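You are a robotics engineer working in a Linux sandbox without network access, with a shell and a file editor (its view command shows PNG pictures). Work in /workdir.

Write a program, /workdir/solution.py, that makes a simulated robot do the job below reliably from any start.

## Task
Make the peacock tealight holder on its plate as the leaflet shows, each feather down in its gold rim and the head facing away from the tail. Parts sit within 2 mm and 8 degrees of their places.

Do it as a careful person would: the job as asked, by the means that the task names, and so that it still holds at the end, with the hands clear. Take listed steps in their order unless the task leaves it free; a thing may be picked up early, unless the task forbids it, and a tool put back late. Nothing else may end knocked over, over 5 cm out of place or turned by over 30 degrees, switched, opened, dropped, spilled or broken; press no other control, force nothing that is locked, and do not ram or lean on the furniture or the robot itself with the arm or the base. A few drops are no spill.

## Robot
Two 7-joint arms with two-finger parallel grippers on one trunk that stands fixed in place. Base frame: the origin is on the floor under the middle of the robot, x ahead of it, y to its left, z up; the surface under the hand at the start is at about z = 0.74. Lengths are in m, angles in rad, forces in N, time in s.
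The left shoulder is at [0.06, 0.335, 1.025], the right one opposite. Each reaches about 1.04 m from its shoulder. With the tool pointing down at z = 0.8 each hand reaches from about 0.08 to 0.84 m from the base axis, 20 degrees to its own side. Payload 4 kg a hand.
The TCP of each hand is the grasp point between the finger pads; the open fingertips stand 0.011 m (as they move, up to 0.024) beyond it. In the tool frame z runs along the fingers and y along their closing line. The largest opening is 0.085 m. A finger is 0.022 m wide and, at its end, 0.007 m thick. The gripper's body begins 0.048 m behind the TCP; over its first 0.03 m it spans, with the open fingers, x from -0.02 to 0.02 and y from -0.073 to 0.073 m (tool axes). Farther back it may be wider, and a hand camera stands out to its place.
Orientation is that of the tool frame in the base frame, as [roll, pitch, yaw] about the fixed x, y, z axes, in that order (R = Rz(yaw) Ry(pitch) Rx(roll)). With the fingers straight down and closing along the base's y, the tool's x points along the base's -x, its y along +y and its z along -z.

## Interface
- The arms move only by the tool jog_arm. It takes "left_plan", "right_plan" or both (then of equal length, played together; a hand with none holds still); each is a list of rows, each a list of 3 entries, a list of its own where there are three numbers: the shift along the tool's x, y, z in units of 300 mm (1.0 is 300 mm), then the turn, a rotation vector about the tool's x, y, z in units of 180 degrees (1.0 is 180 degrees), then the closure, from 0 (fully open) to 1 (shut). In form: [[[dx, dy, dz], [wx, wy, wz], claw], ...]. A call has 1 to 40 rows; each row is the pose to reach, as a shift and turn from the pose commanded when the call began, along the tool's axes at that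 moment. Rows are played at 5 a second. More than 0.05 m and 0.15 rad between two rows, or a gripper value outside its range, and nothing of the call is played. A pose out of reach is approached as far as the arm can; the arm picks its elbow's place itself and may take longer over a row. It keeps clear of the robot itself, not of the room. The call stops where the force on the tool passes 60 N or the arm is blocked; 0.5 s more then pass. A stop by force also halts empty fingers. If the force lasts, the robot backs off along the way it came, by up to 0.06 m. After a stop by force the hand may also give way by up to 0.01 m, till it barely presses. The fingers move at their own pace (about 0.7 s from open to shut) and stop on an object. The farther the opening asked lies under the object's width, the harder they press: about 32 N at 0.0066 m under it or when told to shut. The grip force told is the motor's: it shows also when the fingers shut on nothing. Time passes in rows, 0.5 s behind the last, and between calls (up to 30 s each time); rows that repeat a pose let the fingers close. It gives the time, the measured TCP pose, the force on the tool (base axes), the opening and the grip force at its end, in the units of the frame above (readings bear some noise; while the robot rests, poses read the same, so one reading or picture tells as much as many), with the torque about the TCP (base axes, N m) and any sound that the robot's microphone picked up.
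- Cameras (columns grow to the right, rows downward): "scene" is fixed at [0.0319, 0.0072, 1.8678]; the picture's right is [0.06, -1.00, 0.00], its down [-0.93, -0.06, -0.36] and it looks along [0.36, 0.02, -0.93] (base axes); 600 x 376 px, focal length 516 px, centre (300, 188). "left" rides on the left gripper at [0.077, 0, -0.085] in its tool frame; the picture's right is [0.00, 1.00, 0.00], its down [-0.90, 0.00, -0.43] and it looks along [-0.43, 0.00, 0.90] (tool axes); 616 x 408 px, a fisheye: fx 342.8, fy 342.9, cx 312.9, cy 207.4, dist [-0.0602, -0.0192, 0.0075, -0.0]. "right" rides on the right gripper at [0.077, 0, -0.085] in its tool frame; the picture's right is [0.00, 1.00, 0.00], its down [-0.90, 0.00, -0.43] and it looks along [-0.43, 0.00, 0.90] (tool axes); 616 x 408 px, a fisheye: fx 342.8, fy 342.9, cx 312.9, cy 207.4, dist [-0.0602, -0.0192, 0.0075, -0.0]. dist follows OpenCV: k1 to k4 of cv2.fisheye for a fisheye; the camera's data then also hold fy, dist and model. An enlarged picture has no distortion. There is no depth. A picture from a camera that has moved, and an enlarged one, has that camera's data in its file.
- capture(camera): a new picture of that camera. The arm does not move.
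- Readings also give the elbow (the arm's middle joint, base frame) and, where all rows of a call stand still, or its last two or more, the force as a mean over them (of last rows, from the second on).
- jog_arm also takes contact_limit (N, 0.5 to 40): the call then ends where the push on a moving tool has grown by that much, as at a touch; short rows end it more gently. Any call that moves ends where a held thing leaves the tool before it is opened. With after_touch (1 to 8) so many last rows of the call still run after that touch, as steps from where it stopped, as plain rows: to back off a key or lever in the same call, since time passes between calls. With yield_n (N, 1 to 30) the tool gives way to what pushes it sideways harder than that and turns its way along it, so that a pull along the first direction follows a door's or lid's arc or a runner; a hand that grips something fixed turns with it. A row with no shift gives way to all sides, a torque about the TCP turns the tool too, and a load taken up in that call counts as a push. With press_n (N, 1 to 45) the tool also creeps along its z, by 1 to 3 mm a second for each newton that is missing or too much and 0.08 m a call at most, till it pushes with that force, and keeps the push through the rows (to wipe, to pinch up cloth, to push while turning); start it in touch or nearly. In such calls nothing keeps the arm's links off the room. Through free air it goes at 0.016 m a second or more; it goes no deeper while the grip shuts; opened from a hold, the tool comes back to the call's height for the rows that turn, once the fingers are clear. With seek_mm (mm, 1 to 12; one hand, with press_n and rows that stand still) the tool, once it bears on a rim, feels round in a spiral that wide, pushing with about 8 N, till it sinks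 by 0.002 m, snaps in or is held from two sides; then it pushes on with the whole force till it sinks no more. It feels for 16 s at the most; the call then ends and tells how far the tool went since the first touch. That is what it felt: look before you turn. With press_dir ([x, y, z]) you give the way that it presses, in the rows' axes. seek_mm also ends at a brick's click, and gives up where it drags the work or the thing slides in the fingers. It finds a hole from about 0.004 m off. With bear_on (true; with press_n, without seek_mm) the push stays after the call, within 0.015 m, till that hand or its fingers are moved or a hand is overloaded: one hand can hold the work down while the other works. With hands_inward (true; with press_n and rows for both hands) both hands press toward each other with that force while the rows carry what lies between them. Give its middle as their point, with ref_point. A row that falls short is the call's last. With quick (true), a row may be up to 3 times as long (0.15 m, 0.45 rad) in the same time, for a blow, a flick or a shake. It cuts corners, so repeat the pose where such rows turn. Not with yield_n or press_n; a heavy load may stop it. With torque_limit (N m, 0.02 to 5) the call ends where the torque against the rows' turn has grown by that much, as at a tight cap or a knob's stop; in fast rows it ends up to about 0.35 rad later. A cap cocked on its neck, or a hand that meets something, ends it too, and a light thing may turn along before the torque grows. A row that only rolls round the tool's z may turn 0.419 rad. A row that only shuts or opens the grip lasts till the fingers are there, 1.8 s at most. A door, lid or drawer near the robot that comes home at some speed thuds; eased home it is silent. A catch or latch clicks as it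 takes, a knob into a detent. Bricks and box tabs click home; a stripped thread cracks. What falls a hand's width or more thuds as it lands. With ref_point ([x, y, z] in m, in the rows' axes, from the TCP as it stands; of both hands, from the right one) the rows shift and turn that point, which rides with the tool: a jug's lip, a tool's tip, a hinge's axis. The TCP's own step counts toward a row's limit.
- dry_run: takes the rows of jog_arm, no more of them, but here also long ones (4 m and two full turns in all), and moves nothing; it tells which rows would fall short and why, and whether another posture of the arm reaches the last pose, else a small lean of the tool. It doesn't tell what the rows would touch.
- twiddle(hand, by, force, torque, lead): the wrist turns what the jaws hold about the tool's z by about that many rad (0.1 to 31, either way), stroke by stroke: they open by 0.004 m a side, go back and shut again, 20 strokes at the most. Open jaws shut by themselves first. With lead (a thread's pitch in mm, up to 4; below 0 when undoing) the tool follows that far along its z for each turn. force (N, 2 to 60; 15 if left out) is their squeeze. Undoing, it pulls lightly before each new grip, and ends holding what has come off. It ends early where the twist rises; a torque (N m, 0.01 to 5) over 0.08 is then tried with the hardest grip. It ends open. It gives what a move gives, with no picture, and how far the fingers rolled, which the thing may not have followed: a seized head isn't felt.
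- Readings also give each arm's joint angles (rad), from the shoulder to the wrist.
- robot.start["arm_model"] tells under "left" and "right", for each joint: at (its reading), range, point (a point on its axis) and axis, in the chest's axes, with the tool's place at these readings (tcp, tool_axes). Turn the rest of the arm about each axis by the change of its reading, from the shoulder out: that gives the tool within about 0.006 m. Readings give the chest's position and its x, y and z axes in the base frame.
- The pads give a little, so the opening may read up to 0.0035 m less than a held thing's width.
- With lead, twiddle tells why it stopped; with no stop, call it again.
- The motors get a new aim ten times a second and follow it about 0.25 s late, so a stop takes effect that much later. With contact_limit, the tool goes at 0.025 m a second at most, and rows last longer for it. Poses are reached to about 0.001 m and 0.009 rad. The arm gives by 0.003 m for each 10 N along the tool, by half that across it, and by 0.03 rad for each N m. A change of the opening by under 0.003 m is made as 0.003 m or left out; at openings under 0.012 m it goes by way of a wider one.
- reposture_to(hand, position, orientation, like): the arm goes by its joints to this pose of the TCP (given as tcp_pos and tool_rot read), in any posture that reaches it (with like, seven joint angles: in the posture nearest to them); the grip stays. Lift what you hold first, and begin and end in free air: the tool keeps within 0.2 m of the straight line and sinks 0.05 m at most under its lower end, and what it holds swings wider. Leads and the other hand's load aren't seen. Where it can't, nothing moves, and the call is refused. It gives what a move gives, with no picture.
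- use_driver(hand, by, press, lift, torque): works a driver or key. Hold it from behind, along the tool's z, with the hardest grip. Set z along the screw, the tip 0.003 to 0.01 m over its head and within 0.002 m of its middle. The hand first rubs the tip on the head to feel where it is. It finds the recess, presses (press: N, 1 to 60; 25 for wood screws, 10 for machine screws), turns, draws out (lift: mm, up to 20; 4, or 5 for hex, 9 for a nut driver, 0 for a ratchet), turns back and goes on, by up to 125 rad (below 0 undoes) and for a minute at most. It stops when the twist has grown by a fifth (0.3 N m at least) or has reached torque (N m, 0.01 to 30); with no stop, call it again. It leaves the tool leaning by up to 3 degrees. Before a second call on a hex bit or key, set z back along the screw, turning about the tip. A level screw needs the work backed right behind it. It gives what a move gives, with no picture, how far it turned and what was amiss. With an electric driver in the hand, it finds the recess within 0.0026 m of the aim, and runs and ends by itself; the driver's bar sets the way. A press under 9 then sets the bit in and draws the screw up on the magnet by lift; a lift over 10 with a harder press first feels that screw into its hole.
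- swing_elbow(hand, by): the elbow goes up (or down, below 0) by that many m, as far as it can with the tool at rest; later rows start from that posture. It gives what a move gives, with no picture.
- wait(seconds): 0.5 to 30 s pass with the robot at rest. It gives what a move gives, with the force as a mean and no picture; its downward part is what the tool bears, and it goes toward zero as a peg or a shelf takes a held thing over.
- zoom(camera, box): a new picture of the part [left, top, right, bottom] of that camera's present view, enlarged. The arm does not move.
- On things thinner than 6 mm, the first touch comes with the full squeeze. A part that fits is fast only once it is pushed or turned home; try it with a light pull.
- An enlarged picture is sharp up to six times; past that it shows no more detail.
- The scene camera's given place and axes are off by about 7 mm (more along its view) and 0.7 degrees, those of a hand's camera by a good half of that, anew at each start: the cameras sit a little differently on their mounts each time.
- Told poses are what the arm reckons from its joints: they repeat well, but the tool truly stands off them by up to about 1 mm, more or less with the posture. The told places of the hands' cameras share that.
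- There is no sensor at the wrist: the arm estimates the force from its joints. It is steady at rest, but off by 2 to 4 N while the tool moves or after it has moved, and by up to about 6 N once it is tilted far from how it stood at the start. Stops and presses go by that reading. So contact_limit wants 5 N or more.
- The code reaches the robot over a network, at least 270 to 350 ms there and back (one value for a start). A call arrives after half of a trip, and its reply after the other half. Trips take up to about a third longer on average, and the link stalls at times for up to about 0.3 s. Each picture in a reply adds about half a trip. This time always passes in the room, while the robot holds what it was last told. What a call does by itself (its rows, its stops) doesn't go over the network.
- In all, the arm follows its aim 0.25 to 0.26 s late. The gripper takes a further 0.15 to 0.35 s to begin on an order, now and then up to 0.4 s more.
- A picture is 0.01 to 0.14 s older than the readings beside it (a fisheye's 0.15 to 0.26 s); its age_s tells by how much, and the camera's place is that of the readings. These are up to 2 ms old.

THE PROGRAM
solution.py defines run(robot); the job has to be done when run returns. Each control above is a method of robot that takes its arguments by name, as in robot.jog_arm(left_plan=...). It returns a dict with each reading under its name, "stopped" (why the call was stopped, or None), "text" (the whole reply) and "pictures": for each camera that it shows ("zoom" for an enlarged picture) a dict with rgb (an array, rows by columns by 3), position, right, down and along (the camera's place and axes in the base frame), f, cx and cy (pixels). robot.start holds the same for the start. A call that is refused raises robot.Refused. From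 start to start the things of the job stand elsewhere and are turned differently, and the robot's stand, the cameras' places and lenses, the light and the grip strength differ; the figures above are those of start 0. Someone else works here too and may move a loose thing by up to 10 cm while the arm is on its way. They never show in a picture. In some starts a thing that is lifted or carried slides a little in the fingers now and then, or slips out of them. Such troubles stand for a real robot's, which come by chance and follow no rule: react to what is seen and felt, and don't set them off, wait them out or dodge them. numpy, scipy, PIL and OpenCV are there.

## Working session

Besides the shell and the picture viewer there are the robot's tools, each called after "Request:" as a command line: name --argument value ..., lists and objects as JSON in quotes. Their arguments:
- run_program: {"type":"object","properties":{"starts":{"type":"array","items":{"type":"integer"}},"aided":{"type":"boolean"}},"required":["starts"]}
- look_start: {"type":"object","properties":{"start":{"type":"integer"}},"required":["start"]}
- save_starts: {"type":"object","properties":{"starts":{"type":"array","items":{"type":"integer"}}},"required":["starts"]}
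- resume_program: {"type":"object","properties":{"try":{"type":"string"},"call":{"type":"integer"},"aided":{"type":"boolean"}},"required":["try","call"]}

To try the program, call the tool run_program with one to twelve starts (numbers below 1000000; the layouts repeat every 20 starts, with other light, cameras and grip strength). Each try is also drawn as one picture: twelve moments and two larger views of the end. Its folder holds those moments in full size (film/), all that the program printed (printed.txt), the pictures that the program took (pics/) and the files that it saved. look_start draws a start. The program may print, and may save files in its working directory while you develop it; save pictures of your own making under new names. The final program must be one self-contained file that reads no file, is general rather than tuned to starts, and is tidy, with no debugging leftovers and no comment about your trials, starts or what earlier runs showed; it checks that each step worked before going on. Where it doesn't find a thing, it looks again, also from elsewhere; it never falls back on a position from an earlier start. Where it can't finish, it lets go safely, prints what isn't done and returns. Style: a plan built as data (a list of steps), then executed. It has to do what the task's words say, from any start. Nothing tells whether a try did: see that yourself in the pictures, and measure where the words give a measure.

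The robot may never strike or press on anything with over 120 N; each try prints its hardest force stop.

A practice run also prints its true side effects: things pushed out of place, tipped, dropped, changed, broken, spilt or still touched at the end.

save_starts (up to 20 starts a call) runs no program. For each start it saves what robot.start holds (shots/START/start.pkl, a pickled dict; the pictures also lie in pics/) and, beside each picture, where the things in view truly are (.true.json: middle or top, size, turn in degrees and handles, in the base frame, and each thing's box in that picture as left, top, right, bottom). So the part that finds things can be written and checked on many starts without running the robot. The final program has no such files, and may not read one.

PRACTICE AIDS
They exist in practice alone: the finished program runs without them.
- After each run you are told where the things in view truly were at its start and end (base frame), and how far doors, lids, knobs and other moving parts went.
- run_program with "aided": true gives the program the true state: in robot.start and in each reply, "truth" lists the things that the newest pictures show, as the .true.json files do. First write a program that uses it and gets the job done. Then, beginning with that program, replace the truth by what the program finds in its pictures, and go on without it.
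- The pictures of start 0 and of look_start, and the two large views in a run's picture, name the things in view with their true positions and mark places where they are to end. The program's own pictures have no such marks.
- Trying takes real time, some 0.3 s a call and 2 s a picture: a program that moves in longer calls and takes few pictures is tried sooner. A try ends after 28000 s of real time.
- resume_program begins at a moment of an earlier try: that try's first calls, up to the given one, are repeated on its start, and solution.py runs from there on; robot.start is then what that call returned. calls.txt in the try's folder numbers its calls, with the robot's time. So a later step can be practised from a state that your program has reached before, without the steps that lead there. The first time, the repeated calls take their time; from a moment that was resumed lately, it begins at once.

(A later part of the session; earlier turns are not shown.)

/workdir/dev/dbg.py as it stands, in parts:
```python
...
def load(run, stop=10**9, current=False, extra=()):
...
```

```bash
cd /workdir && cat src/80_builder*
```

```text
# ---------------------------------------------------------------- doing the work

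LOOKOUT_HEIGHT = 1.09
PARKING = {"left": tool_down((0.33, 0.52, LOOKOUT_HEIGHT), -np.pi / 2),
           "right": tool_down((0.33, -0.58, LOOKOUT_HEIGHT), np.pi / 2)}
LOOKOUTS = {"left": ((0.30, 0.33), (0.52, 0.33), (0.52, 0.06), (0.30, 0.06)),
            "right": ((0.30, -0.44), (0.52, -0.44), (0.52, -0.18), (0.30, -0.18))}
TOUCH = 7.0             # N
ATTEMPTS = 12


class Builder:
    """Moves one arm at a time while the other is parked."""

    def __init__(self, robot):
        self.arms = [Arm(robot, side) for side in ("left", "right")]
        self.world = World()

    # ---- moving

    def travel(self, arm, goal):
        for other in self.arms:
            if other is not arm:
                self.park(other)
        self.arm = arm
        self.follow(arm, goal)

    def park(self, arm):
        if span(arm.aim[:3, 3] - PARKING[arm.side][:3, 3]) > 0.01:
            self.follow(arm, PARKING[arm.side])

    def follow(self, arm, goal):
        for T, joints in route(arm, goal, self.world.relief()):
            if not (arm.glide(T) if joints is None else arm.hop(T, joints)):
                self.check_load(arm)
                raise Trouble(f"the {arm.side} arm was stopped on its way: {arm.stopped}")

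    def by_turn(self):
        """The arms, the one at work first."""
        return sorted(self.arms, key=lambda arm: arm is not self.arm)

    # ---- getting to know the table

    def look_around(self):
        """Wide views of the whole table."""
        views = []
        for arm in self.by_turn():
            for x, y in LOOKOUTS[arm.side]:
                poses = (tool_down((x, y, LOOKOUT_HEIGHT), np.pi + swing) for swing in (0, 0.3, -0.3, 0.6, -0.6))
                lookout = next((T for T in poses if arm.chain.solve(T) is not None), None)
                if lookout is not None:
                    self.travel(arm, lookout)
                    arm.set_opening(FULL_OPENING)
                    views.append(arm.look())
        return views

    def survey(self, views):
        """Finds the furniture, the plate and the loose things anew."""
        world = self.world
        world.find_furniture(views)
        if not world.find_plate(views):
            raise Trouble("the plate was not found")
        world.things = [thing for thing in world.things if thing.pose is not None]
        for view in views:
            world.notice(view)

    def get_ready(self):
        """Surveys the table and calibrates both hand cameras."""
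        world = self.world
        for arm in self.arms:
            arm.glide(raised(arm.aim, max(LOOKOUT_HEIGHT - arm.aim[2, 3], 0)))
        views = self.look_around()
        world.find_furniture(views)
        for arm in self.arms:
            felt = [view.raw[view.cover([moved(world.mat, FELT.points)]) & (view.map("felt") > 0.5)]
                    for view in views if view.lens is arm.lens]
            arm.lens.grey = np.median(np.vstack(felt), 0)
        views = [view.balanced() for view in views]
        self.survey(views)
        heights = {arm: self.calibrate(arm) for arm in self.by_turn()}
        world.plate[2, 3] = np.mean(list(heights.values()))
        world.table = world.plate[2, 3] - PLATE_THICKNESS - MAT_THICKNESS
        for arm, height in heights.items():
            arm.lens.lift += world.plate[2, 3] - height
        world.find_furniture(views)
        for thing in [thing for thing in world.things if thing.kind is HEAD]:
            if thing in world.things:
                self.examine(thing)

    def calibrate(self, arm):
        """Calibrates an arm's camera on the plate; gives the height of the plate as that arm has it."""
        world, views = self.world, []
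        for side, slant in ((2.0, (0.3, 0)), (np.pi, (0.15, 0)), (-2.0, (0.3, 0))):
            middle = moved(world.plate, (0.025, 0, 0))
            poses = viewpoints(arm, middle, [slant], 0.28, world.relief(), side)
            if poses:
                self.travel(arm, poses[0])
                views.append(arm.look(middle, 0.15))
        if len(views) < 2:
            raise Trouble(f"the {arm.side} arm cannot look at the plate")
        plate, misfit = calibrate(arm.lens, views, arm.look(arm.aim[:3, 3], 0.085), world.plate)
        if misfit > 6:
            raise Trouble("the views of the plate do not agree")
        world.plate = raised(plate, world.plate[2, 3] - plate[2, 3])
        return plate[2, 3]

    def track_plate(self, views, reach=5 * MM):
        """Brings the plate's pose up to date; says whether the views show it about where it was."""
        world, load = self.world, self.arm.load

        def hidden(view):
            held = [moved(view.tool @ load.pose, piece) for piece in load.kind.pieces] if load else []
            return view.gripper() | view.cover(held + world.seated_bodies(), 0.6 * MM / view.cell)

        fit = align(PLATE_EDGES, "shine", views, world.plate, reach, SLIDING, hidden, exact=False)
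        if fit.support > 0.5 and fit.count > 24:
            world.plate = fit.pose
            return True
        return False

    def refind_plate(self, arm):
        """Looks for a plate that has been moved, from above its last place."""
        world = self.world
        for side in (np.pi, np.pi / 2, -np.pi / 2):
            poses = viewpoints(arm, moved(world.plate, (0.025, 0, 0)), [(0.15, 0)], 0.33, world.relief(), side)
            if not poses:
                continue
            self.travel(arm, poses[0])
            wide = arm.look()
            if world.find_plate([wide]) and self.track_plate([arm.look(moved(world.plate, (0.025, 0, 0)), 0.15)], 10 * MM):
                world.things = [thing for thing in world.things if not world.on_plate(thing.place)]
                return
        raise Trouble("the plate was lost from sight")

    def look_closely(self, point, radius, slants=((0.48, 0.26), (0.12, -0.26)), side=None):
        """Views of a spot from two angles, taken by whichever arm can get there."""
        relief, distance = self.world.relief(), max(0.21, 0.13 + 1.4 * radius)
        for tilts, arm in product(((0.0,), (0.3, -0.3, 0.6, -0.6)), self.by_turn()):
            poses = viewpoints(arm, point, slants, distance, relief, side, tilts)
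            if poses:
                views = []
                for T in poses:
                    self.travel(arm, T)
                    arm.set_opening(FULL_OPENING)
                    views.append(arm.look(point, radius))
                return views
        raise Trouble("a spot cannot be looked at")

    # ---- finding parts

    def examine(self, thing):
        """Looks closely at a loose thing; gives what is there, with its pose, or None."""
        world, kind = self.world, thing.kind
        views = self.look_closely(thing.place, kind.radius + (0.04 if thing.pose is None else 0.025))
        found = None
        if thing.pose is not None:
            fit = fit_part(world, kind, views, thing.pose, 3 * MM)
            if fit.support > 0.85 * thing.support:
                found = Thing(kind, moved(fit.pose, kind.middle), fit.pose, support=fit.support)
        found = found or identify(world, views, thing)
        world.forget(thing)
        world.notice(self.arm.look())
        if found is None:
            return None
        world.add(found)
        if found.kind.form == "feather":
            T = face_up(found, views)
            if T is None:
                side = heading(found.pose[:3, 2])
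                T = face_up(found, self.look_closely(found.place, 0.04, [(0.6, 0)], side))
            if T is None:
                raise Trouble("the side with the gem could not be told")
            found.pose = T
        elif found.kind.is_ring and found.pose[2, 2] < 0:
            found.pose = turned_over(found.kind, found.pose)
        found.pose = levelled(world, found.kind, found.pose)
        return found

    def find(self, kind):
        """A loose part of this kind, freshly examined, with its neighbours known."""
        world = self.world
        for _ in range(2):
            for _ in range(8):
                options = [thing for thing in world.things
                           if thing.kind is kind or thing.pose is None and thing.kind.colour == kind.colour]
                if not options:
                    break
                best = min(options, key=lambda thing: (
                    thing.kind is not kind, not world.on_plate(thing.place), thing.failures,
                    thing.pose is None and thing.sightings < 2, span(thing.place - self.arm.aim[:3, 3])))
                found = self.examine(best)
                if found and found.kind is kind:
                    found.failures = best.failures
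                    self.examine_neighbours(found)
                    return found
            self.survey(self.look_around())
            self.refind_plate(self.arm)
        raise Trouble(f"no {kind.name} was found")

    def examine_neighbours(self, thing):
        for other in list(self.world.things):
            close = span((other.place - thing.place)[:2]) < thing.kind.radius + other.kind.radius + 25 * MM
            if close and other.pose is None and other.kind in PARTS and other in self.world.things:
                self.examine(other)

    # ---- picking up

    def seat(self, slot):
        """Where the slot's part belongs, in the base frame."""
        follows = self.world.seated[slot.holder][:2, 3] if slot.holder else (0, 0)
        return self.world.plate @ shift(*follows) @ slot.seat

    def target(self, slot):
        """Where the hand has to bring the slot's part."""
        return raised(self.seat(slot), slot.drop)

    def choose_grasp(self, thing, slot):
        """An arm and a grasp, if possible one that also seats the part."""
        relief, seat, options = self.world.relief(without=thing), self.target(slot), []
        seating, moving = grasps(thing, seat, relief)
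        for candidates in (seating[:60], moving):
            for grasp, arm in product(candidates, self.arms):
                if options and grasp.cost > options[0][2].cost + 1:
                    break
                if not can_pick(arm, thing, grasp, relief):
                    continue
                tools = [thing.pose @ grasp.tool]
                if candidates is not moving:
                    tools.append(seating_pose(arm, Load(thing.kind, grasp, inv(grasp.settled)), seat, relief))
                if tools[-1] is not None:
                    wrist = [arm.joints[6]] + [arm.chain.solve(T)[6] for T in tools]
                    options.append((grasp.cost + 0.1 * np.abs(np.diff(wrist)).sum() + 0.5 * (arm is not self.arm), arm, grasp))
            if options:
                return min(options, key=lambda option: option[0])[1:]
        raise Trouble(f"no grasp was found for the {thing.kind.name}")

    def pick(self, arm, thing, grasp):
        world, kind, width = self.world, thing.kind, grasp.hold.width
        back = standoff(kind, grasp)
        self.travel(arm, backed(thing.pose @ grasp.tool, back))
        arm.set_opening(width + 2 * grasp.gap)
        fit = fit_part(world, kind, [arm.look(thing.place, kind.radius + 0.015)], thing.pose, 5 * MM, give=SLIDING)
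        if fit.support < CONVINCING:
            raise Trouble(f"the {kind.name} is no longer where it was")
        tool = fit.pose @ grasp.tool
        arm.glide(backed(tool, back - 12 * MM))
        reached = arm.glide(tool, pace=3 * MM, contact_limit=TOUCH)
        if reached:
            tool = arm.tcp
            arm.set_opening(width - 8 * MM)
        if not reached or not (arm.gripping and arm.opening < width + 3.5 * MM):
            arm.set_opening(width + 2 * grasp.gap)
            arm.glide(backed(arm.aim, back))
            raise Trouble(f"the fingers did not close on the {kind.name}")
        slipped = inv(tool) @ fit.pose @ grasp.tool
        arm.load = Load(kind, grasp, shift(slipped[0, 3], 0, slipped[2, 3]) @ inv(grasp.settled))
        world.forget(thing)
        seen = measure_load(arm.load, arm.look(thing.place, 0.06))
        if seen is not None:
            arm.load.pose = seen
        below = world.relief().gap(moved(fit.pose, kind.body), WIDE)
        arm.glide(raised(arm.aim, 22 * MM - min(below, 0)), pace=0.01)
        self.check_load(arm)

    def check_load(self, arm):
        """Makes sure that the hand still holds its part; if not, notes where that fell."""
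        load = arm.load
        if load and not arm.gripping:
            arm.load = None
            place = moved(arm.tcp @ load.pose, load.kind.middle)
            self.world.things.append(Thing(load.kind, np.r_[place[:2], self.world.ground(place) + 7 * MM], sightings=2))
            raise Trouble(f"the {load.kind.name} slipped out of the fingers")

    def watch_load(self, arm):
        """Takes a picture round the held part and measures how it sits in the fingers."""
        load = arm.load
        view = arm.look(moved(arm.aim @ load.pose, load.kind.middle), 0.06)
        seen = measure_load(load, view)
        if seen is None:
            arm.glide(arm.aim)
            self.check_load(arm)
            raise Trouble(f"the {load.kind.name} has moved in the fingers")
        load.pose = seen
        return view

    # ---- putting down

    def line_up(self, arm, slot, height):
        """Brings the held part to a height over its seat; says whether the plate was seen where it should be."""
        for _ in range(6):
            view = self.watch_load(arm)
            if not self.track_plate([view]):
                return False
            part, seat = view.tool @ arm.load.pose, self.target(slot)
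            if slot.kind.form == "round":
                seat = pose(upright(part)[:3, :3], seat[:3, 3])
            goal = raised(seat, height)
            off = untwist(inv(goal) @ part)
            if span(off[:2]) < 0.45 * MM and abs(off[2]) < 1.5 * MM and span(off[3:]) < 1.5 * DEG:
                break
            arm.glide(goal @ inv(part) @ arm.aim, pace=0.01, rest=1)
            self.check_load(arm)
        return True

    def insert(self, arm, slot):
        """Lowers the held part into its seat; says whether it got there."""
        world, depth = self.world, slot.entry - slot.seat[2, 3] - slot.drop
        for _ in range(4):
            tool = seating_pose(arm, arm.load, self.target(slot), world.relief(), -0.5 * MM)
            if tool is None:
                return False
            self.travel(arm, raised(tool, depth + 25 * MM))
            if not self.line_up(arm, slot, depth + 3 * MM):
                arm.glide(raised(arm.aim, 0.04))
                self.refind_plate(arm)
                continue
            height = (arm.tcp @ arm.load.pose)[2, 3] - self.target(slot)[2, 3]
            arm.glide(raised(arm.aim, -height - 0.3 * MM), pace=1.2 * MM, contact_limit=TOUCH)
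            self.check_load(arm)
            if (arm.tcp @ arm.load.pose)[2, 3] - self.target(slot)[2, 3] < max(1.5 * MM, depth - 6 * MM):
                return True
            arm.glide(raised(arm.aim, 0.02), pace=0.005)
        return False

    def let_go(self, arm):
        """Opens the fingers a little and draws them clear; gives the part as a loose thing."""
        load, arm.load = arm.load, None
        T = arm.tcp @ load.pose
        arm.set_opening(load.grasp.hold.width + 2 * load.kind.gaps[-1])
        level = angle_between(T[:3, 2], UP) < 15 * DEG
        if not level:
            arm.glide(drawn_aside(arm.aim), pace=0.004)
        arm.glide(backed(arm.aim, standoff(load.kind, load.grasp)), pace=0.01)
        thing = Thing(load.kind, moved(T, load.kind.middle), T if level else None, sightings=2)
        self.world.things.append(thing)
        return thing

    def lay_down(self, arm, slot):
        """Lays the held part on the felt, as nearly upright as the hand can, where an arm can take it on."""
        world, seat = self.world, self.seat(slot)

        def reaches(other, point):
            return any(other.chain.solve(tool_down(point + 0.03 * UP, side)) is not None for side in (2.0, -2.0))

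        spots = free_spots(world, slot.kind, seat[:3, 3])
        placers = [other for other in self.arms if reaches(other, seat[:3, 3])] or self.arms
        handy = [spot for spot in spots if any(reaches(other, spot) for other in placers)]
        tool = laying_pose(arm, handy[:8], world.relief())
        if tool is None:
            tool = laying_pose(arm, spots, world.relief())
        if tool is None:
            raise Trouble(f"no place was found to lay the {slot.kind.name} down")
        self.travel(arm, raised(tool, 0.03))
        arm.glide(raised(tool, 8 * MM), pace=0.005, contact_limit=TOUCH)
        arm.glide(tool, pace=1.5 * MM, contact_limit=TOUCH)
        self.check_load(arm)
        self.let_go(arm)

    # ---- checking

    def inspect(self, slot, thing=None):
        """Looks whether the slot's part sits in its place, and notes it as seated or as loose."""
        world, kind = self.world, slot.kind
        world.seated.pop(slot, None)
        for _ in range(2):
            views = self.look_closely(moved(self.seat(slot), kind.middle), 0.065)
            if self.track_plate(views):
                break
            self.refind_plate(self.arm)
        seat, depth = self.seat(slot), slot.entry - slot.seat[2, 3]
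        fits = [fit_part(world, kind, views, raised(seat, height), 4 * MM) for height in np.arange(0, depth + 2 * MM, 4 * MM)]
        level = fit_part(world, kind, views, seat, 3 * MM, give=SLIDING)
        fit = max(fits, key=lambda fit: fit.support)
        if fit.support < level.support + 0.15:
            fit = level
        if fit.support < CONVINCING:
            return False
        world.forget(thing)
        found = Thing(kind, moved(fit.pose, kind.middle), fit.pose, support=fit.support)
        world.add(found)
        if kind.form == "feather" and face_up(found, views) is not found.pose:
            return False
        if slot.holds(inv(world.plate) @ fit.pose):
            world.forget(found)
            world.seated[slot] = inv(world.plate) @ fit.pose
        return slot in world.seated

    def review(self):
        """Checks that everything seated so far, and not covered by a later part, is still in its place."""
        world = self.world
        self.refind_plate(self.arm)
        views = self.look_closely(moved(world.plate, (0.025, 0, 0.01)), 0.14, ((0.4, 0.2), (0.2, -0.2)))
        self.track_plate(views)
        for slot in list(world.seated):
            covered = any(span((other.seat - slot.seat)[:2, 3]) < 1 * MM and other.seat[2, 3] > slot.seat[2, 3]
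                          for other in world.seated)
            if not covered:
                fit = fit_part(world, slot.kind, views, world.plate @ world.seated[slot], 3 * MM, but=slot)
                if fit.support < CONVINCING or not slot.holds(inv(world.plate) @ fit.pose):
                    self.inspect(slot)

    # ---- one step

    def attempt(self, slot):
        """Takes a part and seats it, or lays it down for a better grasp."""
        thing = self.find(slot.kind)
        if slot.holds(inv(self.world.plate) @ thing.pose) and self.inspect(slot, thing):
            return
        thing.failures += 1
        arm, grasp = self.choose_grasp(thing, slot)
        self.pick(arm, thing, grasp)
        if not self.insert(arm, slot):
            self.lay_down(arm, slot)
        elif not self.inspect(slot, self.let_go(arm)):
            raise Trouble("it does not sit right")

    def free_hands(self, slot):
        """Puts down whatever a hand still holds."""
        for arm in self.arms:
            try:
                self.check_load(arm)
                if arm.load:
                    self.lay_down(arm, slot)
            except Trouble:
                if arm.load:
                    drop = self.world.relief().gap(moved(arm.tcp, arm.extent()), NEAR)
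                    arm.glide(raised(arm.aim, -drop), pace=0.004, contact_limit=TOUCH)
                    self.let_go(arm)
```

```bash
cd /workdir && ls dev pics | head -80; cat dev/trace.py dev/short.py dev/rec.py dev/ed.py dev/sheet.py
```

```text
dev:
_all.py
ba.py
base0.py
cal.pkl
cal0.pkl
chk.py
chk2.py
collect.py
dbg.py
ed.py
exp1.py
feathers.pkl
fing.py
geo.py
geo2.py
geo3.py
groups.pkl
head.pkl
inhand.pkl
lib.py
mont.py
off.py
parts.pkl
pg.py
pg2.py
pg3.py
rec.py
replay.py
sheet.py
short.py
stats.py
t1.py
t10.py
t11.py
t12.py
t13.py
t14.py
t15.py
t16.py
t17.py
t18.py
t19.py
t2.py
t20.py
t21.py
t22.py
t23.py
t24.py
t25.py
t26.py
t27.py
t28.py
t3.py
t4.py
t5.py
t6.py
t7.py
t8.py
t9.py
trace.py
v1.py
v2.py

pics:
leaf.png
m.png
m2.png
ov0.png
ov12.png
ov16.png
ov4.png
ov8.png
ov_mid.png
sheet.png
v1.png


# ---- development tracing (not part of the program)
import pickle, time, traceback, functools
np.set_printoptions(suppress=True, linewidth=220, precision=1)
LOG, LINES, CLOCK = [], [], [0.0]
def rpy(T): return np.r_[T[:3,3]*1000,np.degrees(Rotation.from_matrix(T[:3,:3]).as_euler('xyz'))]
def say(*a): LINES.append(f"[{len(LOG):4d} {CLOCK[0]:6.0f}] "+' '.join(str(x) for x in a))
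class Recorder:
    def __init__(s, robot): s.robot, s.start, s.Refused = robot, robot.start, robot.Refused
    def __getattr__(s, name):
        def call(**k):
            try: r = getattr(s.robot, name)(**k)
            except s.robot.Refused as e:
                LOG.append((name, k, str(e))); say('REFUSED', name, e); raise
            q = dict(r); q['pictures'] = {c: {a: b for a, b in p.items() if a != 'rgb'} for c, p in r.get('pictures', {}).items()}
            LOG.append((name, k, q)); CLOCK[0] = r.get('time', CLOCK[0])
            if r.get('stopped'): say('STOPPED', name, r['stopped'])
            return r
        return call
def wrap(owner, name, show):
    f = owner[name] if isinstance(owner, dict) else getattr(owner, name)
    @functools.wraps(f)
    def g(*a, **k):
        t0 = time.process_time()
        try: r = f(*a, **k)
        except Trouble as e:
            say(name, 'TROUBLE', e); raise
        try: m = show(r, *a, **k)
        except Exception as e: m = f'(trace error {e!r})'
        if m is not None: say(name, m, '(%.1fs)' % (time.process_time()-t0) if time.process_time()-t0 > 3 else '')
        return r
    if isinstance(owner, dict): owner[name] = g
    else: setattr(owner, name, g)
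def th(t): return None if t is None else f"{t.kind.name} {rpy(t.pose) if t.pose is not None else t.place*1000} s{t.support:.2f} n{t.sightings}"
def gr(g): return f"w{g.hold.width*1000:.0f} gap{g.gap*1000:.1f} lean{lean(g.settled)/DEG:.0f} cost{g.cost:.1f} {rpy(g.tool)}"
G = globals()
_align = align
LAST = []
def align(*a, **k):
    f = _align(*a, **k); LAST.append((a[3], f)); del LAST[:-6]; return f
def lastfit(i): s, f = LAST[i]; return f"s{f.support:.2f}/{f.count} d{rpy(inv(s)@f.pose)}"
wrap(Builder, 'survey', lambda r, b, v: f"plate {rpy(b.world.plate)} mat {rpy(b.world.mat)} leaflet {rpy(b.world.leaflet)} grey {[a.lens.grey for a in b.arms]}\n" + '\n'.join('      '+th(t) for t in b.world.things))
wrap(G, 'calibrate', lambda r, lens, *a: f"{rpy(r[0])} misfit {r[1]:.1f} mount {untwist(lens.mount)*1000}")
wrap(Builder, 'examine', lambda r, b, t: f"{b.arm.side} {th(t)} -> {th(r)} " + (f"mid {r.place*1000} "+truth(r.place) if r else ''))
wrap(Builder, 'choose_grasp', lambda r, b, t, s: f"{r[0].side} {gr(r[1])} tool {rpy(t.pose@r[1].tool)}")
wrap(Builder, 'pick', lambda r, b, a, t, g: f"pre {lastfit(-1)} opening {a.opening*1000:.1f} load {rpy(inv(a.load.pose))}")
def truth(p, T=np.eye(4)):
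    r = LOG[-1][2] if LOG and not isinstance(LOG[-1][2], str) else {}
    ts = r.get('truth'); ts = ts.get('things') if isinstance(ts, dict) else ts
    if not ts: return ''
    t = min(ts, key=lambda t: span(np.array(t['centre'])-p)+('plate' in t['name']))
    return f"TRUE {t['name'][:12]} {moved(inv(T),t['centre'])*1000} yaw{t['yaw']-heading(T[:3,0])/DEG:.0f} tilt{t['tilt']}"
def ml(r, l, v):
    P = l.pose if r is None else r
    return f"{lastfit(-1)} mid {moved(P,l.kind.middle)*1000} " + truth(moved(v.tool@P, l.kind.middle), v.tool)
wrap(G, 'measure_load', ml)
wrap(Builder, 'track_plate', lambda r, b, *a: f"{r} {lastfit(-1)}")
def lu(r, b, a, s, h): return f"{r} off {rpy(inv(b.target(s))@a.tcp@a.load.pose)} aim-tcp {(a.aim-a.tcp)[:3,3]*1000}"
wrap(Builder, 'line_up', lu)
wrap(Builder, 'insert', lambda r, b, a, s: f"{r} off {rpy(inv(b.target(s))@a.tcp@a.load.pose)} force {a.force}")
wrap(Builder, 'inspect', lambda r, b, s, t=None: f"{s}: {r} " + (str(rpy(inv(s.seat)@b.world.seated[s])) if r else '') + ' ' + ' '.join('%.2f' % f.support for _, f in LAST) + ' ' + truth(moved(b.seat(s), s.kind.middle), b.seat(s)))
wrap(Builder, 'lay_down', lambda r, b, a, s: th(b.world.things[-1]))
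wrap(Builder, 'refind_plate', lambda r, b, a: rpy(b.world.plate))
wrap(Builder, 'review', lambda r, b: len(b.world.seated))
wrap(Builder, 'attempt', lambda r, b, s: f"==== {s} {s in b.world.seated}")
wrap(G, 'route', lambda r, a, g, rel: f"{a.side} {len(r)} legs" if len(r) > 3 else None)
_run = run
def run(robot):
    t0 = time.time()
    try: _run(Recorder(robot))
    except Exception:
        say(traceback.format_exc()); print(traceback.format_exc()[-1500:])
    finally:
        print('calls', len(LOG), 'sim', round(CLOCK[0]), 'cpu', round(time.process_time()), 'real', round(time.time()-t0))
        if 'REPLAY' not in G:
            st = dict(robot.start); st.pop('pictures', None)
            pickle.dump(dict(start=st, log=LOG), open('log.pkl', 'wb'))
            open('trace.txt', 'w').write('\n'.join(LINES)+'\n')
PLAN[:] = [PLAN[0], PLAN[5]] + PLAN[12:]
ATTEMPTS = 3
def execute(builder, plan):
    for slot in plan:
        for _ in range(ATTEMPTS):
            try: builder.attempt(slot)
            except Trouble as trouble:
                print(f"{slot}: {trouble}"); builder.free_hands(slot)
            if slot in builder.world.seated: break
        else:
            if slot.kind.form == 'round': builder.world.seated[slot] = slot.seat
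"""rec.py run...: replays tries with their own program and stores light records of all align calls in runs/X/aligns.pkl"""
import sys, importlib.util, pickle; sys.path.insert(0,'/workdir/dev')
from replay import *
def record(run):
    spec = importlib.util.spec_from_file_location('old', f'/workdir/runs/{run}/solution.py'); M = importlib.util.module_from_spec(spec); sys.modules['old']=M; spec.loader.exec_module(M); M.REPLAY = True
    R = Replay(run); A = []; B = []; f = M.align; pic = R.picture
    R.picture = lambda i: dict(pic(i), index=i)
    def g(*a, **k):
        r = f(*a, **k); m = a[0]; w = B[0].world; arm = B[0].arm
        kind = [q.name for q in M.PARTS if (q.outline[0] is m or q.outline[0] is getattr(m, 'shape', None))]
        fr = sys._getframe(1); who = [fr.f_code.co_name]
        while fr.f_back and len(who) < 5: fr = fr.f_back; who.append(fr.f_code.co_name)
        A.append(dict(run=run, call=R.i, who=[n for n in who if n not in ('g', '<listcomp>')], kind=kind[0] if kind else None, colour=a[1], start=a[3], reach=a[4], give=k.get('give', a[5] if len(a) > 5 else None),
                      views=[(v.picture['index'], v.lens.mount, v.lens.grey, v.lens.lift, v.opening, v.distance) for v in a[2]], pose=r.pose, support=r.support, count=r.count,
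                      matrix=getattr(m, 'matrix', None), plate=w.plate, table=w.table, seated={str(s): T for s, T in w.seated.items()},
                      load=arm.load and (arm.load.kind.name, arm.load.pose, arm.load.grasp.hold.width)))
        return r
    M.align = g
    init = M.Builder.__init__
    def keep(s, r): init(s, r); B.append(s)
    M.Builder.__init__ = keep
    try: M.run(R)
    except End as e: print('replay:', e)
    pickle.dump(A, open(f'/workdir/runs/{run}/aligns.pkl', 'wb'))
RS = {}
def aligns(*runs): return [a for run in runs for a in pickle.load(open(f'/workdir/runs/{run}/aligns.pkl', 'rb'))]
def replay_of(a):
    if a['run'] not in RS: RS[a['run']] = Replay(a['run'])
    return RS[a['run']]
def views(M, a): return [M.View(replay_of(a).picture(i), M.Lens(m, g, l), o, d) for i, m, g, l, o, d in a['views']]
def kind_of(M, a): return next(k for k in M.PARTS if k.name == a['kind'])
def true_near(a, p):
    ts = replay_of(a).log[a['call']-1][2].get('truth') or []
    ts = ts.get('things') if isinstance(ts, dict) else ts
    ts = [t for t in ts if (a['kind'] or 'plate').split()[-1] in t['name']]
    return min(ts, key=lambda t: np.linalg.norm(np.array(t['centre'])-p)) if ts else None
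def draw(M, v, items, text='', gain=1.3, size=500, centre=None, half=None, mask=None):
    im = np.clip(255*(v.raw/255.)**(1/gain), 0, 255).astype(np.uint8)
    if mask is not None: im[mask] = im[mask]*0.7+(0, 0, 60)
    x0 = y0 = 0
    if centre is not None:
        c = np.round(v.project(centre)).astype(int); r = int(half/np.linalg.norm(centre-v.eye)*v.f)
        im = cv2.getRectSubPix(im, (2*r+1, 2*r+1), (float(c[0]), float(c[1]))); x0, y0 = c-r
    sc = size/im.shape[1]; im = cv2.resize(im, None, fx=sc, fy=sc, interpolation=cv2.INTER_CUBIC if sc > 1 else cv2.INTER_AREA)
    for (model, T), col in zip(items, ((0, 255, 255), (255, 255, 0), (255, 0, 255))):
        pts = model.outline(v, T)[0] if hasattr(model, 'outline') else model
        for p in (v.project(M.moved(T, pts))-(x0, y0)+.5)*sc-.5:
            if abs(p).max() < 5000: cv2.circle(im, tuple(np.round(p*16).astype(int)), 12, col, -1, cv2.LINE_AA, 4)
    cv2.putText(im, text, (3, 16), 0, 0.55, (255, 255, 255), 2)
    return im
if __name__ == '__main__':
    for run in sys.argv[1:]: record(run)
def sub(path, a, b, n=1):
    path='/workdir/src/'+path
    s=open(path).read(); assert s.count(a)>=1,(path,a); open(path,'w').write(s.replace(a,b) if n==0 else s.replace(a,b,n))
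def block(path, start, end, new):
    """replace from the line starting with `start` up to (not incl.) `end` (None: end of file)"""
    path='/workdir/src/'+path
    s=open(path).read(); i=s.index(start); j=len(s) if end is None else s.index(end,i+len(start)); open(path,'w').write(s[:i]+new+s[j:])
import sys,glob,cv2,numpy as np,os
run,a,b=sys.argv[1],int(sys.argv[2]),int(sys.argv[3]); S=int(sys.argv[4]) if len(sys.argv)>4 else 260; cols=max(1,1560//S)
ims=[]
for f in sorted(glob.glob(f'/workdir/runs/{run}/pics/*_zoom.png'),key=lambda f:int(os.path.basename(f).split('_')[0])):
    n=int(os.path.basename(f).split('_')[0])
    if a<=n<=b:
        im=cv2.imread(f); s=S/max(im.shape[:2]); im=cv2.resize(im,None,fx=s,fy=s,interpolation=cv2.INTER_AREA)
        c=np.zeros((S,S,3),np.uint8); c[:im.shape[0],:im.shape[1]]=im[:S,:S]; cv2.putText(c,str(n),(3,16),0,0.55,(0,255,255),2); ims.append(c)
while len(ims)%cols: ims.append(np.zeros_like(ims[0]))
cv2.imwrite('/workdir/pics/sheet.png',np.vstack([np.hstack(ims[i:i+cols]) for i in range(0,len(ims),cols)]))
```

View /workdir/pics/leaf.png

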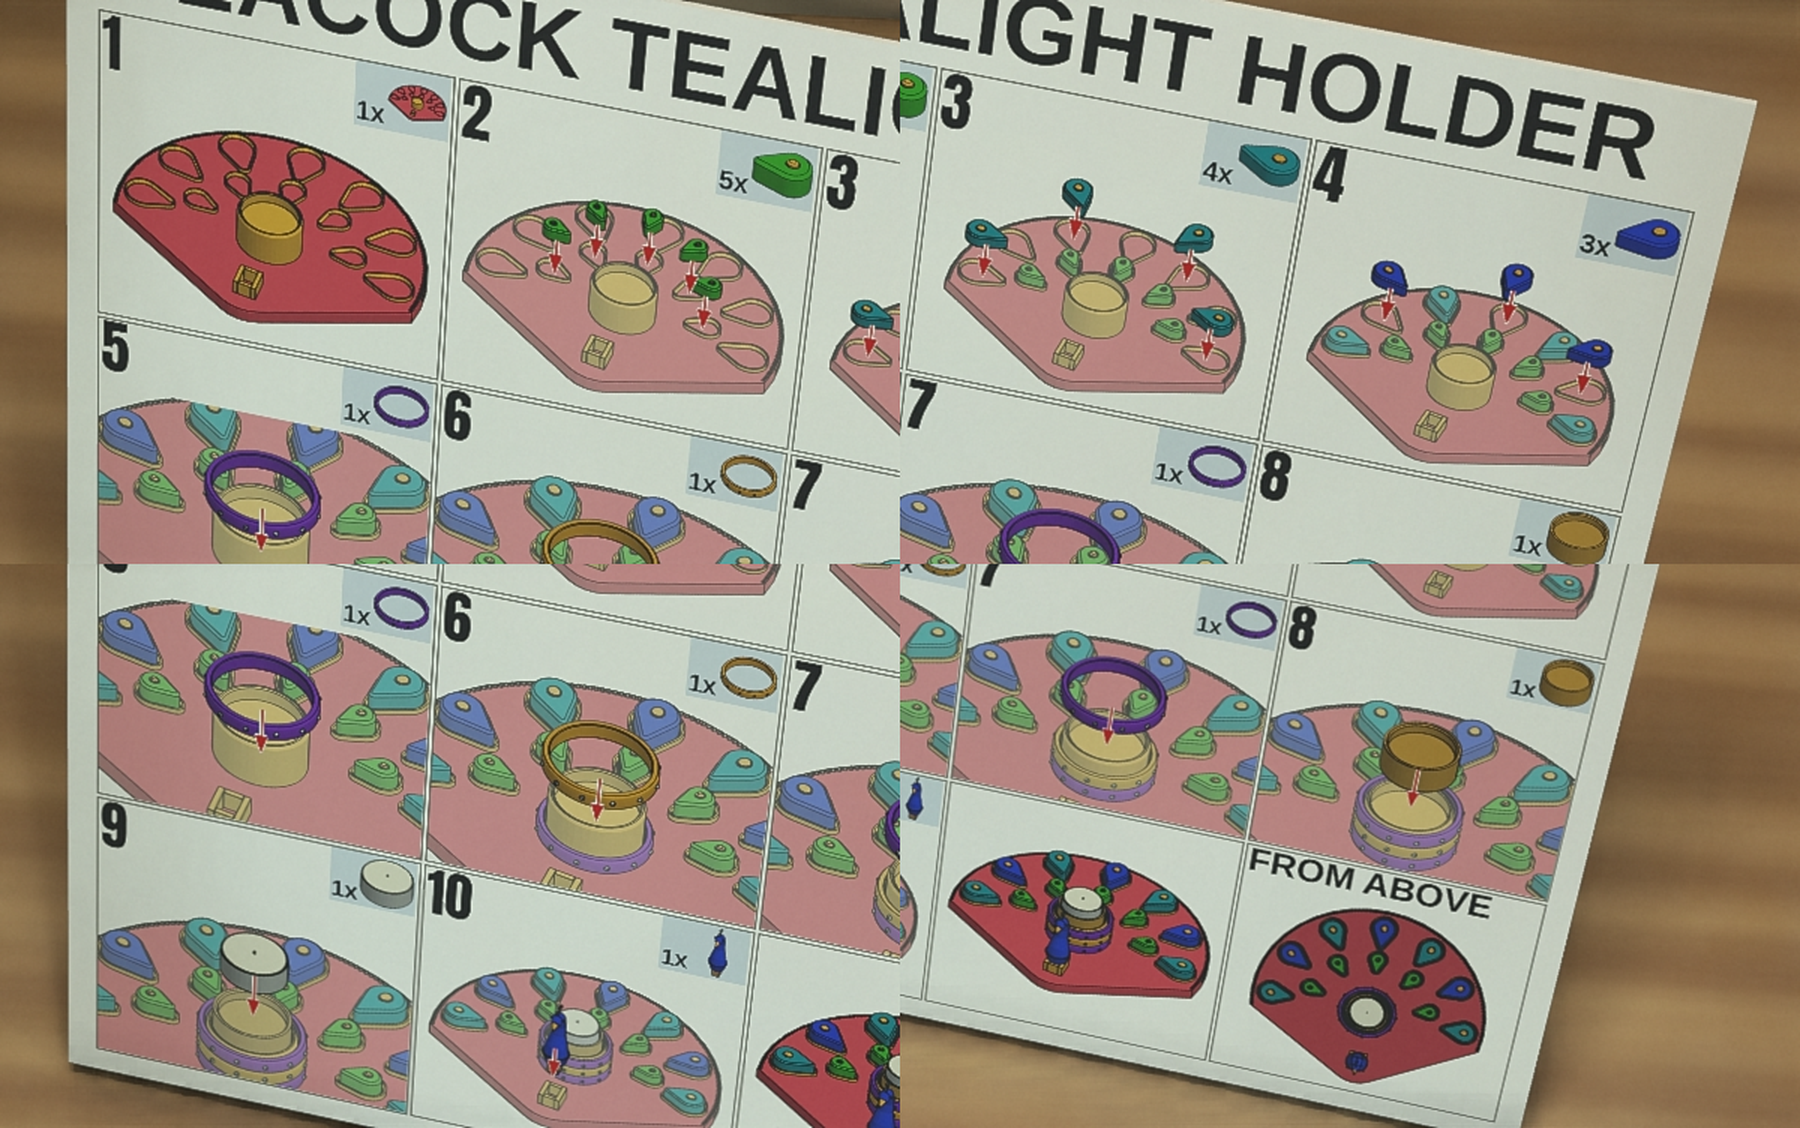

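```bash
cd /workdir && cat dev/exp1.py; grep -v "^      " runs/014_start0/trace.txt | cut -c1-220 | tail -40; ls runs/014_start0
```

```text
def tr(b, arm, what):
    r = LOG[-1][2]
    p = moved(arm.tcp @ arm.load.pose, arm.load.kind.middle) if arm.load else b.world.plate[:3,3]
    ts = [t for t in r['truth'] if 'bangle' in t['name']] if not isinstance(r['truth'], dict) else [t for t in r['truth']['things'] if 'bangle' in t['name']]
    t = min(ts, key=lambda t: span(np.array(t['centre'])-p)) if ts else None
    say(what, 'pred', p*1000, 'true', t and (t['centre'], t['tilt'], t['size']), 'open', arm.opening*1000, r.get(arm.side+'_gripper_force'), 'F', arm.force)
def execute(b, plan):
    w = b.world
    for slot, mode in ((plan[12], 'dia'), (plan[13], 'wall'), (plan[14], 'dia')):
        k = slot.kind
        if mode == 'dia':
            object.__setattr__(k, 'holds', tuple(hold(a, 62, 1, 9) for a in range(0, 180, 15))); object.__setattr__(slot, 'drop', 0.0)
        th_ = b.find(k)
        arm, g = b.choose_grasp(th_, slot)
        back = standoff(k, g); width = g.hold.width
        b.travel(arm, backed(th_.pose @ g.tool, back)); arm.set_opening(width + 2*g.gap)
        fit = fit_part(w, k, [arm.look(th_.place, 0.05)], th_.pose, 5*MM, give=SLIDING)
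        tool = fit.pose @ g.tool
        arm.glide(backed(tool, back-12*MM)); arm.glide(tool, pace=3*MM, contact_limit=TOUCH)
        arm.load = Load(k, g, inv(g.settled))
        for sq in ((2, 6, 12, 22, 9) if mode == 'dia' and slot is plan[12] else (4,) if mode == 'dia' else (1, 4.2, 1.2, 8)):
            arm.set_opening(width - sq*MM); tr(b, arm, f'{mode} squeeze {sq}'); arm.look(th_.place, 0.06)
        w.forget(th_)
        arm.glide(raised(arm.aim, 0.03), pace=0.01); tr(b, arm, 'lifted')
        tool = seating_pose(arm, arm.load, b.target(slot), w.relief(), -0.5*MM)
        depth = slot.entry - slot.seat[2,3] - slot.drop
        b.travel(arm, raised(tool, depth + 25*MM))
        for _ in range(2):
            v = arm.look(moved(arm.aim @ arm.load.pose, k.middle), 0.06); b.track_plate([v])
            part = v.tool @ arm.load.pose
            goal = raised(pose(upright(part)[:3,:3], b.target(slot)[:3,3]), depth + 3*MM)
            arm.glide(goal @ inv(part) @ arm.aim, pace=0.01, rest=1); tr(b, arm, 'lined')
        for d in ((3*MM, 3*MM, depth-3*MM) if mode == 'dia' else (3*MM, 3.5*MM)):
            arm.glide(raised(arm.aim, -d), pace=1.2*MM, contact_limit=TOUCH); arm.look(moved(arm.aim @ arm.load.pose, k.middle), 0.06); tr(b, arm, f'down {d}')
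        t = b.let_go(arm); tr(b, arm, 'let go')
        b.inspect(slot, t); w.seated[slot] = slot.seat
[  70    218] track_plate True s0.89/309 d[ 0.4 -0.4 -0.   0.   0.  -0. ] 
[  71    219] lined pred [395.1  24.5 801.5] true ([0.395, 0.025, 0.801], 0, [0.063, 0.063, 0.01]) open 54.1 3.5 F [ 0.9  0.9 -0.8]
[  73    221] down 0.003 pred [395.1  24.7 798.9] true ([0.395, 0.025, 0.799], 0, [0.063, 0.063, 0.01]) open 54.1 None F [ 0.   1.9 -0.5]
[  75    223] down 0.003 pred [395.4  24.9 797.6] true ([0.395, 0.026, 0.798], 0, [0.063, 0.063, 0.01]) open 54.4 None F [0.1 0.2 4.1]
[  77    229] down 0.027 pred [395.5  24.7 770.5] true ([0.395, 0.025, 0.798], 0, [0.063, 0.063, 0.01]) open 54.1 None F [-0.3  0.2  4.1]
[  79    233] let go pred [395.2  24.3 763.4] true ([0.395, 0.025, 0.768], 0, [0.063, 0.063, 0.01]) open 67.7 0.1 F [-1.4  0.4 -0.5]
[  85    240] track_plate True s0.69/507 d[-0.4 -0.1 -0.   0.   0.  -0.1] 
[  85    240] inspect purple bangle number 1 on the post: True [ 0.  -0.1  0.   0.   0.   0.5] 0.81 0.84 0.81 0.44 0.44 0.77 TRUE purple silk  [0.1 0.8 4.6] yaw-141 tilt0 
[  90    246] examine right gold bangle [ 364.3 -187.3  758. ] s0.80 n5 -> gold bangle [ 373.2 -188.8  751.4    0.    -0.    -0.7] s0.68 n1 mid [ 373.2 -188.8  756.1] TRUE gold silk ba [ 373. -188.  756.] yaw-2 tilt0 
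[  90    246] choose_grasp right w7 gap4.0 lean0 cost-0.8 [ 27.2  -4.8  28.7 180.    0.   80. ] tool [ 400.4 -193.9  780.1 -180.    -0.    79.3] 
[  96    259] wall squeeze 1 pred [ 373.7 -188.1  756.8] true ([0.373, -0.187, 0.756], 0, [0.063, 0.063, 0.01]) open 6.1000000000000005 0.7 F [-0.3  0.6  0.1]
[  98    261] wall squeeze 4.2 pred [ 374.  -188.2  757.1] true ([0.373, -0.186, 0.756], 0, [0.063, 0.063, 0.01]) open 4.8 16.3 F [-0.4  0.5  0. ]
[ 100    264] wall squeeze 1.2 pred [ 374.  -188.2  757. ] true ([0.373, -0.187, 0.756], 0, [0.063, 0.063, 0.01]) open 5.1000000000000005 1.8 F [-0.4  0.6 -0.1]
[ 102    266] wall squeeze 8 pred [ 374.  -188.2  757. ] true ([0.373, -0.186, 0.756], 1, [0.063, 0.063, 0.01]) open 4.1000000000000005 28.0 F [-0.4  0.6  0. ]
[ 104    268] lifted pred [ 373.4 -187.8  787.1] true ([0.372, -0.185, 0.786], 1, [0.063, 0.063, 0.01]) open 4.1000000000000005 27.8 F [ 0.  0. -1.]
[ 106    270] track_plate True s0.98/172 d[ 0.6  0.1 -0.   0.   0.   0.1] 
[ 107    272] lined pred [396.   24.1 801.7] true ([0.395, 0.027, 0.801], 1, [0.063, 0.063, 0.01]) open 4.1000000000000005 28.7 F [-1.6  1.2 -1.3]
[ 108    272] track_plate True s0.96/162 d[-0.4  0.4 -0.   0.   0.   0. ] 
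[ 109    274] lined pred [395.4  24.6 801.4] true ([0.395, 0.027, 0.801], 1, [0.063, 0.063, 0.01]) open 4.1000000000000005 27.5 F [-1.6  1.2 -1.3]
[ 111    276] down 0.003 pred [396.   24.8 799. ] true ([0.395, 0.027, 0.799], 1, [0.063, 0.063, 0.01]) open 4.1000000000000005 None F [-0.7  1.   1.2]
[ 113    278] down 0.0035 pred [395.4  24.8 795. ] true ([0.394, 0.027, 0.797], 7, [0.063, 0.063, 0.01]) open 4.1000000000000005 None F [1.4 0.7 1.8]
[ 115    281] let go pred [395.1  24.7 763.4] true ([0.395, 0.025, 0.768], 0, [0.063, 0.063, 0.01]) open 12.9 0.0 F [ 0.8  1.3 -1.7]
[ 120    288] track_plate True s0.72/550 d[ 0.  -0.7 -0.   0.   0.  -0.1] 
[ 120    288] inspect gold bangle number 2 on the post: False  0.73 0.73 0.74 0.57 0.56 0.21 TRUE purple silk  [-0.1  0.9 -5.4] yaw-141 tilt0 
[ 125    295] examine right purple bangle [ 255.  -163.3  758.4] s0.80 n6 -> purple bangle [ 254.9 -163.5  751.4   -0.     0.     2.4] s0.67 n1 mid [ 254.9 -163.5  756.5] TRUE purple silk  [ 254. -163.  756.] yaw89 tilt0
[ 125    295] choose_grasp left w62 gap4.0 lean0 cost-1.8 [   0.     0.    21.4 -180.     0.   165. ] tool [ 254.9 -163.5  772.7 -180.    -0.   167.4] 
[ 134    323] dia squeeze 4 pred [ 252.8 -162.6  756.4] true ([0.254, -0.163, 0.756], 0, [0.063, 0.063, 0.01]) open 58.1 1.3 F [ 0.2 -1.1 -1.2]
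[ 136    325] lifted pred [ 252.5 -163.1  786.2] true ([0.254, -0.163, 0.786], 0, [0.063, 0.063, 0.01]) open 58.1 1.7 F [-0.4 -0.2 -2.2]
[ 136    325] Traceback (most recent call last):
  File "solution.py", line 2024, in run
    try: _run(Recorder(robot))
  File "solution.py", line 1949, in run
    execute(builder, PLAN)
    ~~~~~~~^^^^^^^^^^^^^^^
  File "solution.py", line 2059, in execute
    b.travel(arm, raised(tool, depth + 25*MM))
  File "solution.py", line 88, in raised
    return shift(z=height) @ T
ValueError: matmul: Input operand 1 does not have enough dimensions (has 0, gufunc core with signature (n?,k),(k,m?)->(n?,m?) requires 1)

calls.txt
film
film.png
log.pkl
pics
printed.txt
solution.py
trace.txt
```

```bash
cd /workdir && cat > dev/t29.py <<'E'
import pickle,numpy as np
for run in ('013_start0','013_start1','013_start11','014_start0'):
    L=pickle.load(open(f'/workdir/runs/{run}/log.pkl','rb'))['log']
    last={}
    out=[]
    for i,(n,k,r) in enumerate(L):
        if n!='jog_arm' or isinstance(r,str): continue
        s='left' if 'left_plan' in k else 'right'
        c=k[s+'_plan'][-1][2]
        if last.get(s) is not None and c>last[s]+0.01 and r[s+'_gripper_force']>0.25:
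            out.append(f"{i}: ask {(1-c)*85.3:.1f} got {r[s+'_gripper_width']*1000:.1f} F {r[s+'_gripper_force']}")
        last[s]=c
    print(run,' | '.join(out))
    fr=[r[('left' if 'left_plan' in k else 'right')+'_gripper_force'] for n,k,r in L if n=='jog_arm' and not isinstance(r,str)]
    print(np.histogram(fr,[0,0.15,0.3,0.5,1,2,4,8,16,50])[0])
E
python dev/t29.py; grep -n "cup" runs/013_start0/trace.txt | cut -c1-200 | head -30
```

```text
013_start0 54: ask 8.0 got 15.0 F 24.9 | 94: ask 16.0 got 22.4 F 19.3 | 124: ask 0.0 got 4.1 F 28.1 | 147: ask 0.0 got 3.7 F 28.3 | 172: ask 0.0 got 3.7 F 28.7 | 197: ask 0.0 got 4.1 F 28.4 | 219: ask 0.0 got 4.4 F 28.8 | 241: ask 0.0 got 4.4 F 28.6 | 266: ask 0.0 got 4.4 F 28.6 | 289: ask 0.0 got 3.7 F 28.1 | 313: ask 0.0 got 4.1 F 28.4 | 347: ask 36.8 got 44.9 F 31.3 | 373: ask 36.8 got 44.9 F 31.8 | 395: ask 36.8 got 44.5 F 31.4 | 424: ask 30.0 got 37.7 F 31.4 | 458: ask 14.0 got 17.7 F 14.6 | 505: ask 14.0 got 18.0 F 13.6 | 553: ask 14.0 got 17.7 F 13.9
[110   8   1   0   0   0   0  38  99]
013_start1 54: ask 8.0 got 14.8 F 15.7 | 89: ask 16.0 got 22.4 F 15.3 | 144: ask 16.0 got 22.4 F 15.0 | 171: ask 0.0 got 0.0 F 14.3 | 187: ask 0.0 got 4.8 F 17.2 | 209: ask 0.0 got 4.8 F 17.1 | 234: ask 0.0 got 4.8 F 17.4 | 263: ask 0.0 got 4.8 F 17.7 | 286: ask 0.0 got 4.8 F 17.4 | 310: ask 0.0 got 4.8 F 17.3 | 333: ask 0.0 got 4.8 F 16.9 | 356: ask 0.0 got 4.8 F 17.6 | 379: ask 36.8 got 44.8 F 15.3 | 411: ask 30.0 got 38.0 F 19.3 | 437: ask 14.0 got 18.8 F 9.6 | 489: ask 14.0 got 18.4 F 10.2 | 537: ask 14.0 got 18.8 F 10.0
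[104   5   0   0   0   0   0  77  52]
013_start11 52: ask 8.0 got 14.9 F 21.9 | 90: ask 16.0 got 22.4 F 21.2 | 123: ask 0.0 got 3.6 F 31.9 | 145: ask 0.0 got 3.6 F 31.3 | 168: ask 0.0 got 3.6 F 32.0 | 192: ask 0.0 got 4.0 F 32.3 | 216: ask 0.0 got 4.0 F 31.8 | 240: ask 0.0 got 4.0 F 32.1 | 264: ask 0.0 got 4.0 F 32.0 | 287: ask 0.0 got 4.0 F 31.4 | 310: ask 0.0 got 4.0 F 32.0 | 333: ask 36.8 got 44.8 F 35.1 | 355: ask 36.8 got 44.8 F 35.4 | 427: ask 30.0 got 38.4 F 34.6 | 450: ask 30.0 got 38.0 F 27.9 | 487: ask 14.0 got 17.6 F 14.5 | 515: ask 14.0 got 17.6 F 14.3 | 566: ask 14.0 got 18.0 F 12.7
[108   8   0   0   0   0   0  32  97]
014_start0 55: ask 60.0 got 59.2 F 1.3 | 57: ask 56.0 got 57.1 F 3.3 | 59: ask 50.0 got 50.3 F 11.5 | 61: ask 40.0 got 44.5 F 15.9 | 95: ask 5.7 got 6.1 F 0.7 | 97: ask 2.5 got 4.8 F 16.3 | 101: ask 0.0 got 4.1 F 28.0 | 133: ask 58.0 got 58.1 F 1.3
[21  1  0  1  4  7  1  2  7]
14:      candle cup [239.8 -40.  747. ] s0.80 n3
146:[ 332    661] examine right candle cup [234.4 -45.9 747.4] s0.80 n10 -> candle cup [239.2 -48.2 746.9  -4.2 -21.9   7.8] s0.70 n1 mid [235.2 -48.  756.6] TRUE candle cup [235. -47. 757.] yaw-100 t
149:[ 349    695] measure_load s1.00/170 d[-0.2  0.1 -0.   0.   0.   1.6] mid [ 0.4  0.1 22.4] TRUE candle cup [ 0.  -0.4 22.7] yaw-275 tilt22 
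151:[ 353    703] measure_load s0.46/79 d[-0.2  0.1  0.   0.   0.  -0. ] mid [ 0.7  0.1 22.4] TRUE candle cup [-0.6  0.1 22.5] yaw-276 tilt1 
153:[ 355    705] measure_load s0.41/71 d[ 0.2 -0.1 -0.   0.   0.  -4. ] mid [ 0.7  0.1 22.4] TRUE candle cup [-0.5 -0.4 21.8] yaw-276 tilt1 
154:[ 356    707] line_up TROUBLE the candle cup has moved in the fingers
155:[ 356    707] insert TROUBLE the candle cup has moved in the fingers
156:[ 356    707] attempt TROUBLE the candle cup has moved in the fingers
157:[ 362    718] lay_down candle cup [ 301.9 -257.4  751.4    0.1    0.1   11. ] s0.80 n2 
158:[ 368    726] examine left candle cup [ 301.9 -257.4  751.4    0.1    0.1   11. ] s0.80 n2 -> candle cup [ 302.  -258.   751.4    0.     0.    25.5] s0.81 n1 mid [ 302. -258.  761.] TRUE candle cu
160:[ 375    738] measure_load s0.51/88 d[-1.1  0.3 -0.   0.   0.  -7. ] mid [ 0.9  0.  22.4] TRUE candle cup [-0.8 -0.7 23. ] yaw65 tilt0 
162:[ 378    743] measure_load s0.42/72 d[-0.1  0.  -0.   0.   0.  -5.2] mid [ 0.9  0.  22.4] TRUE candle cup [-0.5 -0.7 23. ] yaw65 tilt0 
163:[ 379    745] line_up TROUBLE the candle cup has moved in the fingers
164:[ 379    745] insert TROUBLE the candle cup has moved in the fingers
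165:[ 379    745] attempt TROUBLE the candle cup has moved in the fingers
166:[ 384    755] lay_down candle cup [ 301.6 -258.3  751.6   -0.1    0.    21.2] s0.80 n2 
167:[ 390    762] examine left candle cup [ 301.6 -258.3  751.6   -0.1    0.    21.2] s0.80 n2 -> candle cup [ 302.6 -258.2  751.4    0.     0.     8. ] s0.91 n1 mid [ 302.6 -258.2  761.4] TRUE candle
169:[ 397    775] measure_load s0.47/80 d[-0.5  0.1 -0.  -0.   0.   5.3] mid [ 0.8 -0.  22.2] TRUE candle cup [-1.5  0.2 22.6] yaw-279 tilt0 
171:[ 400    780] measure_load s0.48/81 d[-0.3  0.1 -0.   0.   0.  -0.3] mid [ 1.2 -0.  22.2] TRUE candle cup [-1.3 -0.2 23.5] yaw-279 tilt0 
173:[ 402    782] measure_load s0.47/80 d[ 0.3 -0.1 -0.   0.   0.  -6.7] mid [ 0.8 -0.  22.2] TRUE candle cup [-1.1 -0.4 24.1] yaw-279 tilt0 
178:[ 410    794] inspect candle cup in the post: False  0.99 0.94 0.98 0.97 0.96 0.65 TRUE candle cup [ 2.1 -0.2  8.6] yaw-102 tilt0 
199:[ 448    849] inspect tealight in the cup: True [-0.8  0.1  0.  -0.   0.   4.6] 0.99 0.72 0.62 0.63 0.62 0.63 TRUE tealight [-0.6  0.4  7.1] yaw-172 tilt0 
200:[ 448    849] attempt ==== tealight in the cup True (3.1s)
```

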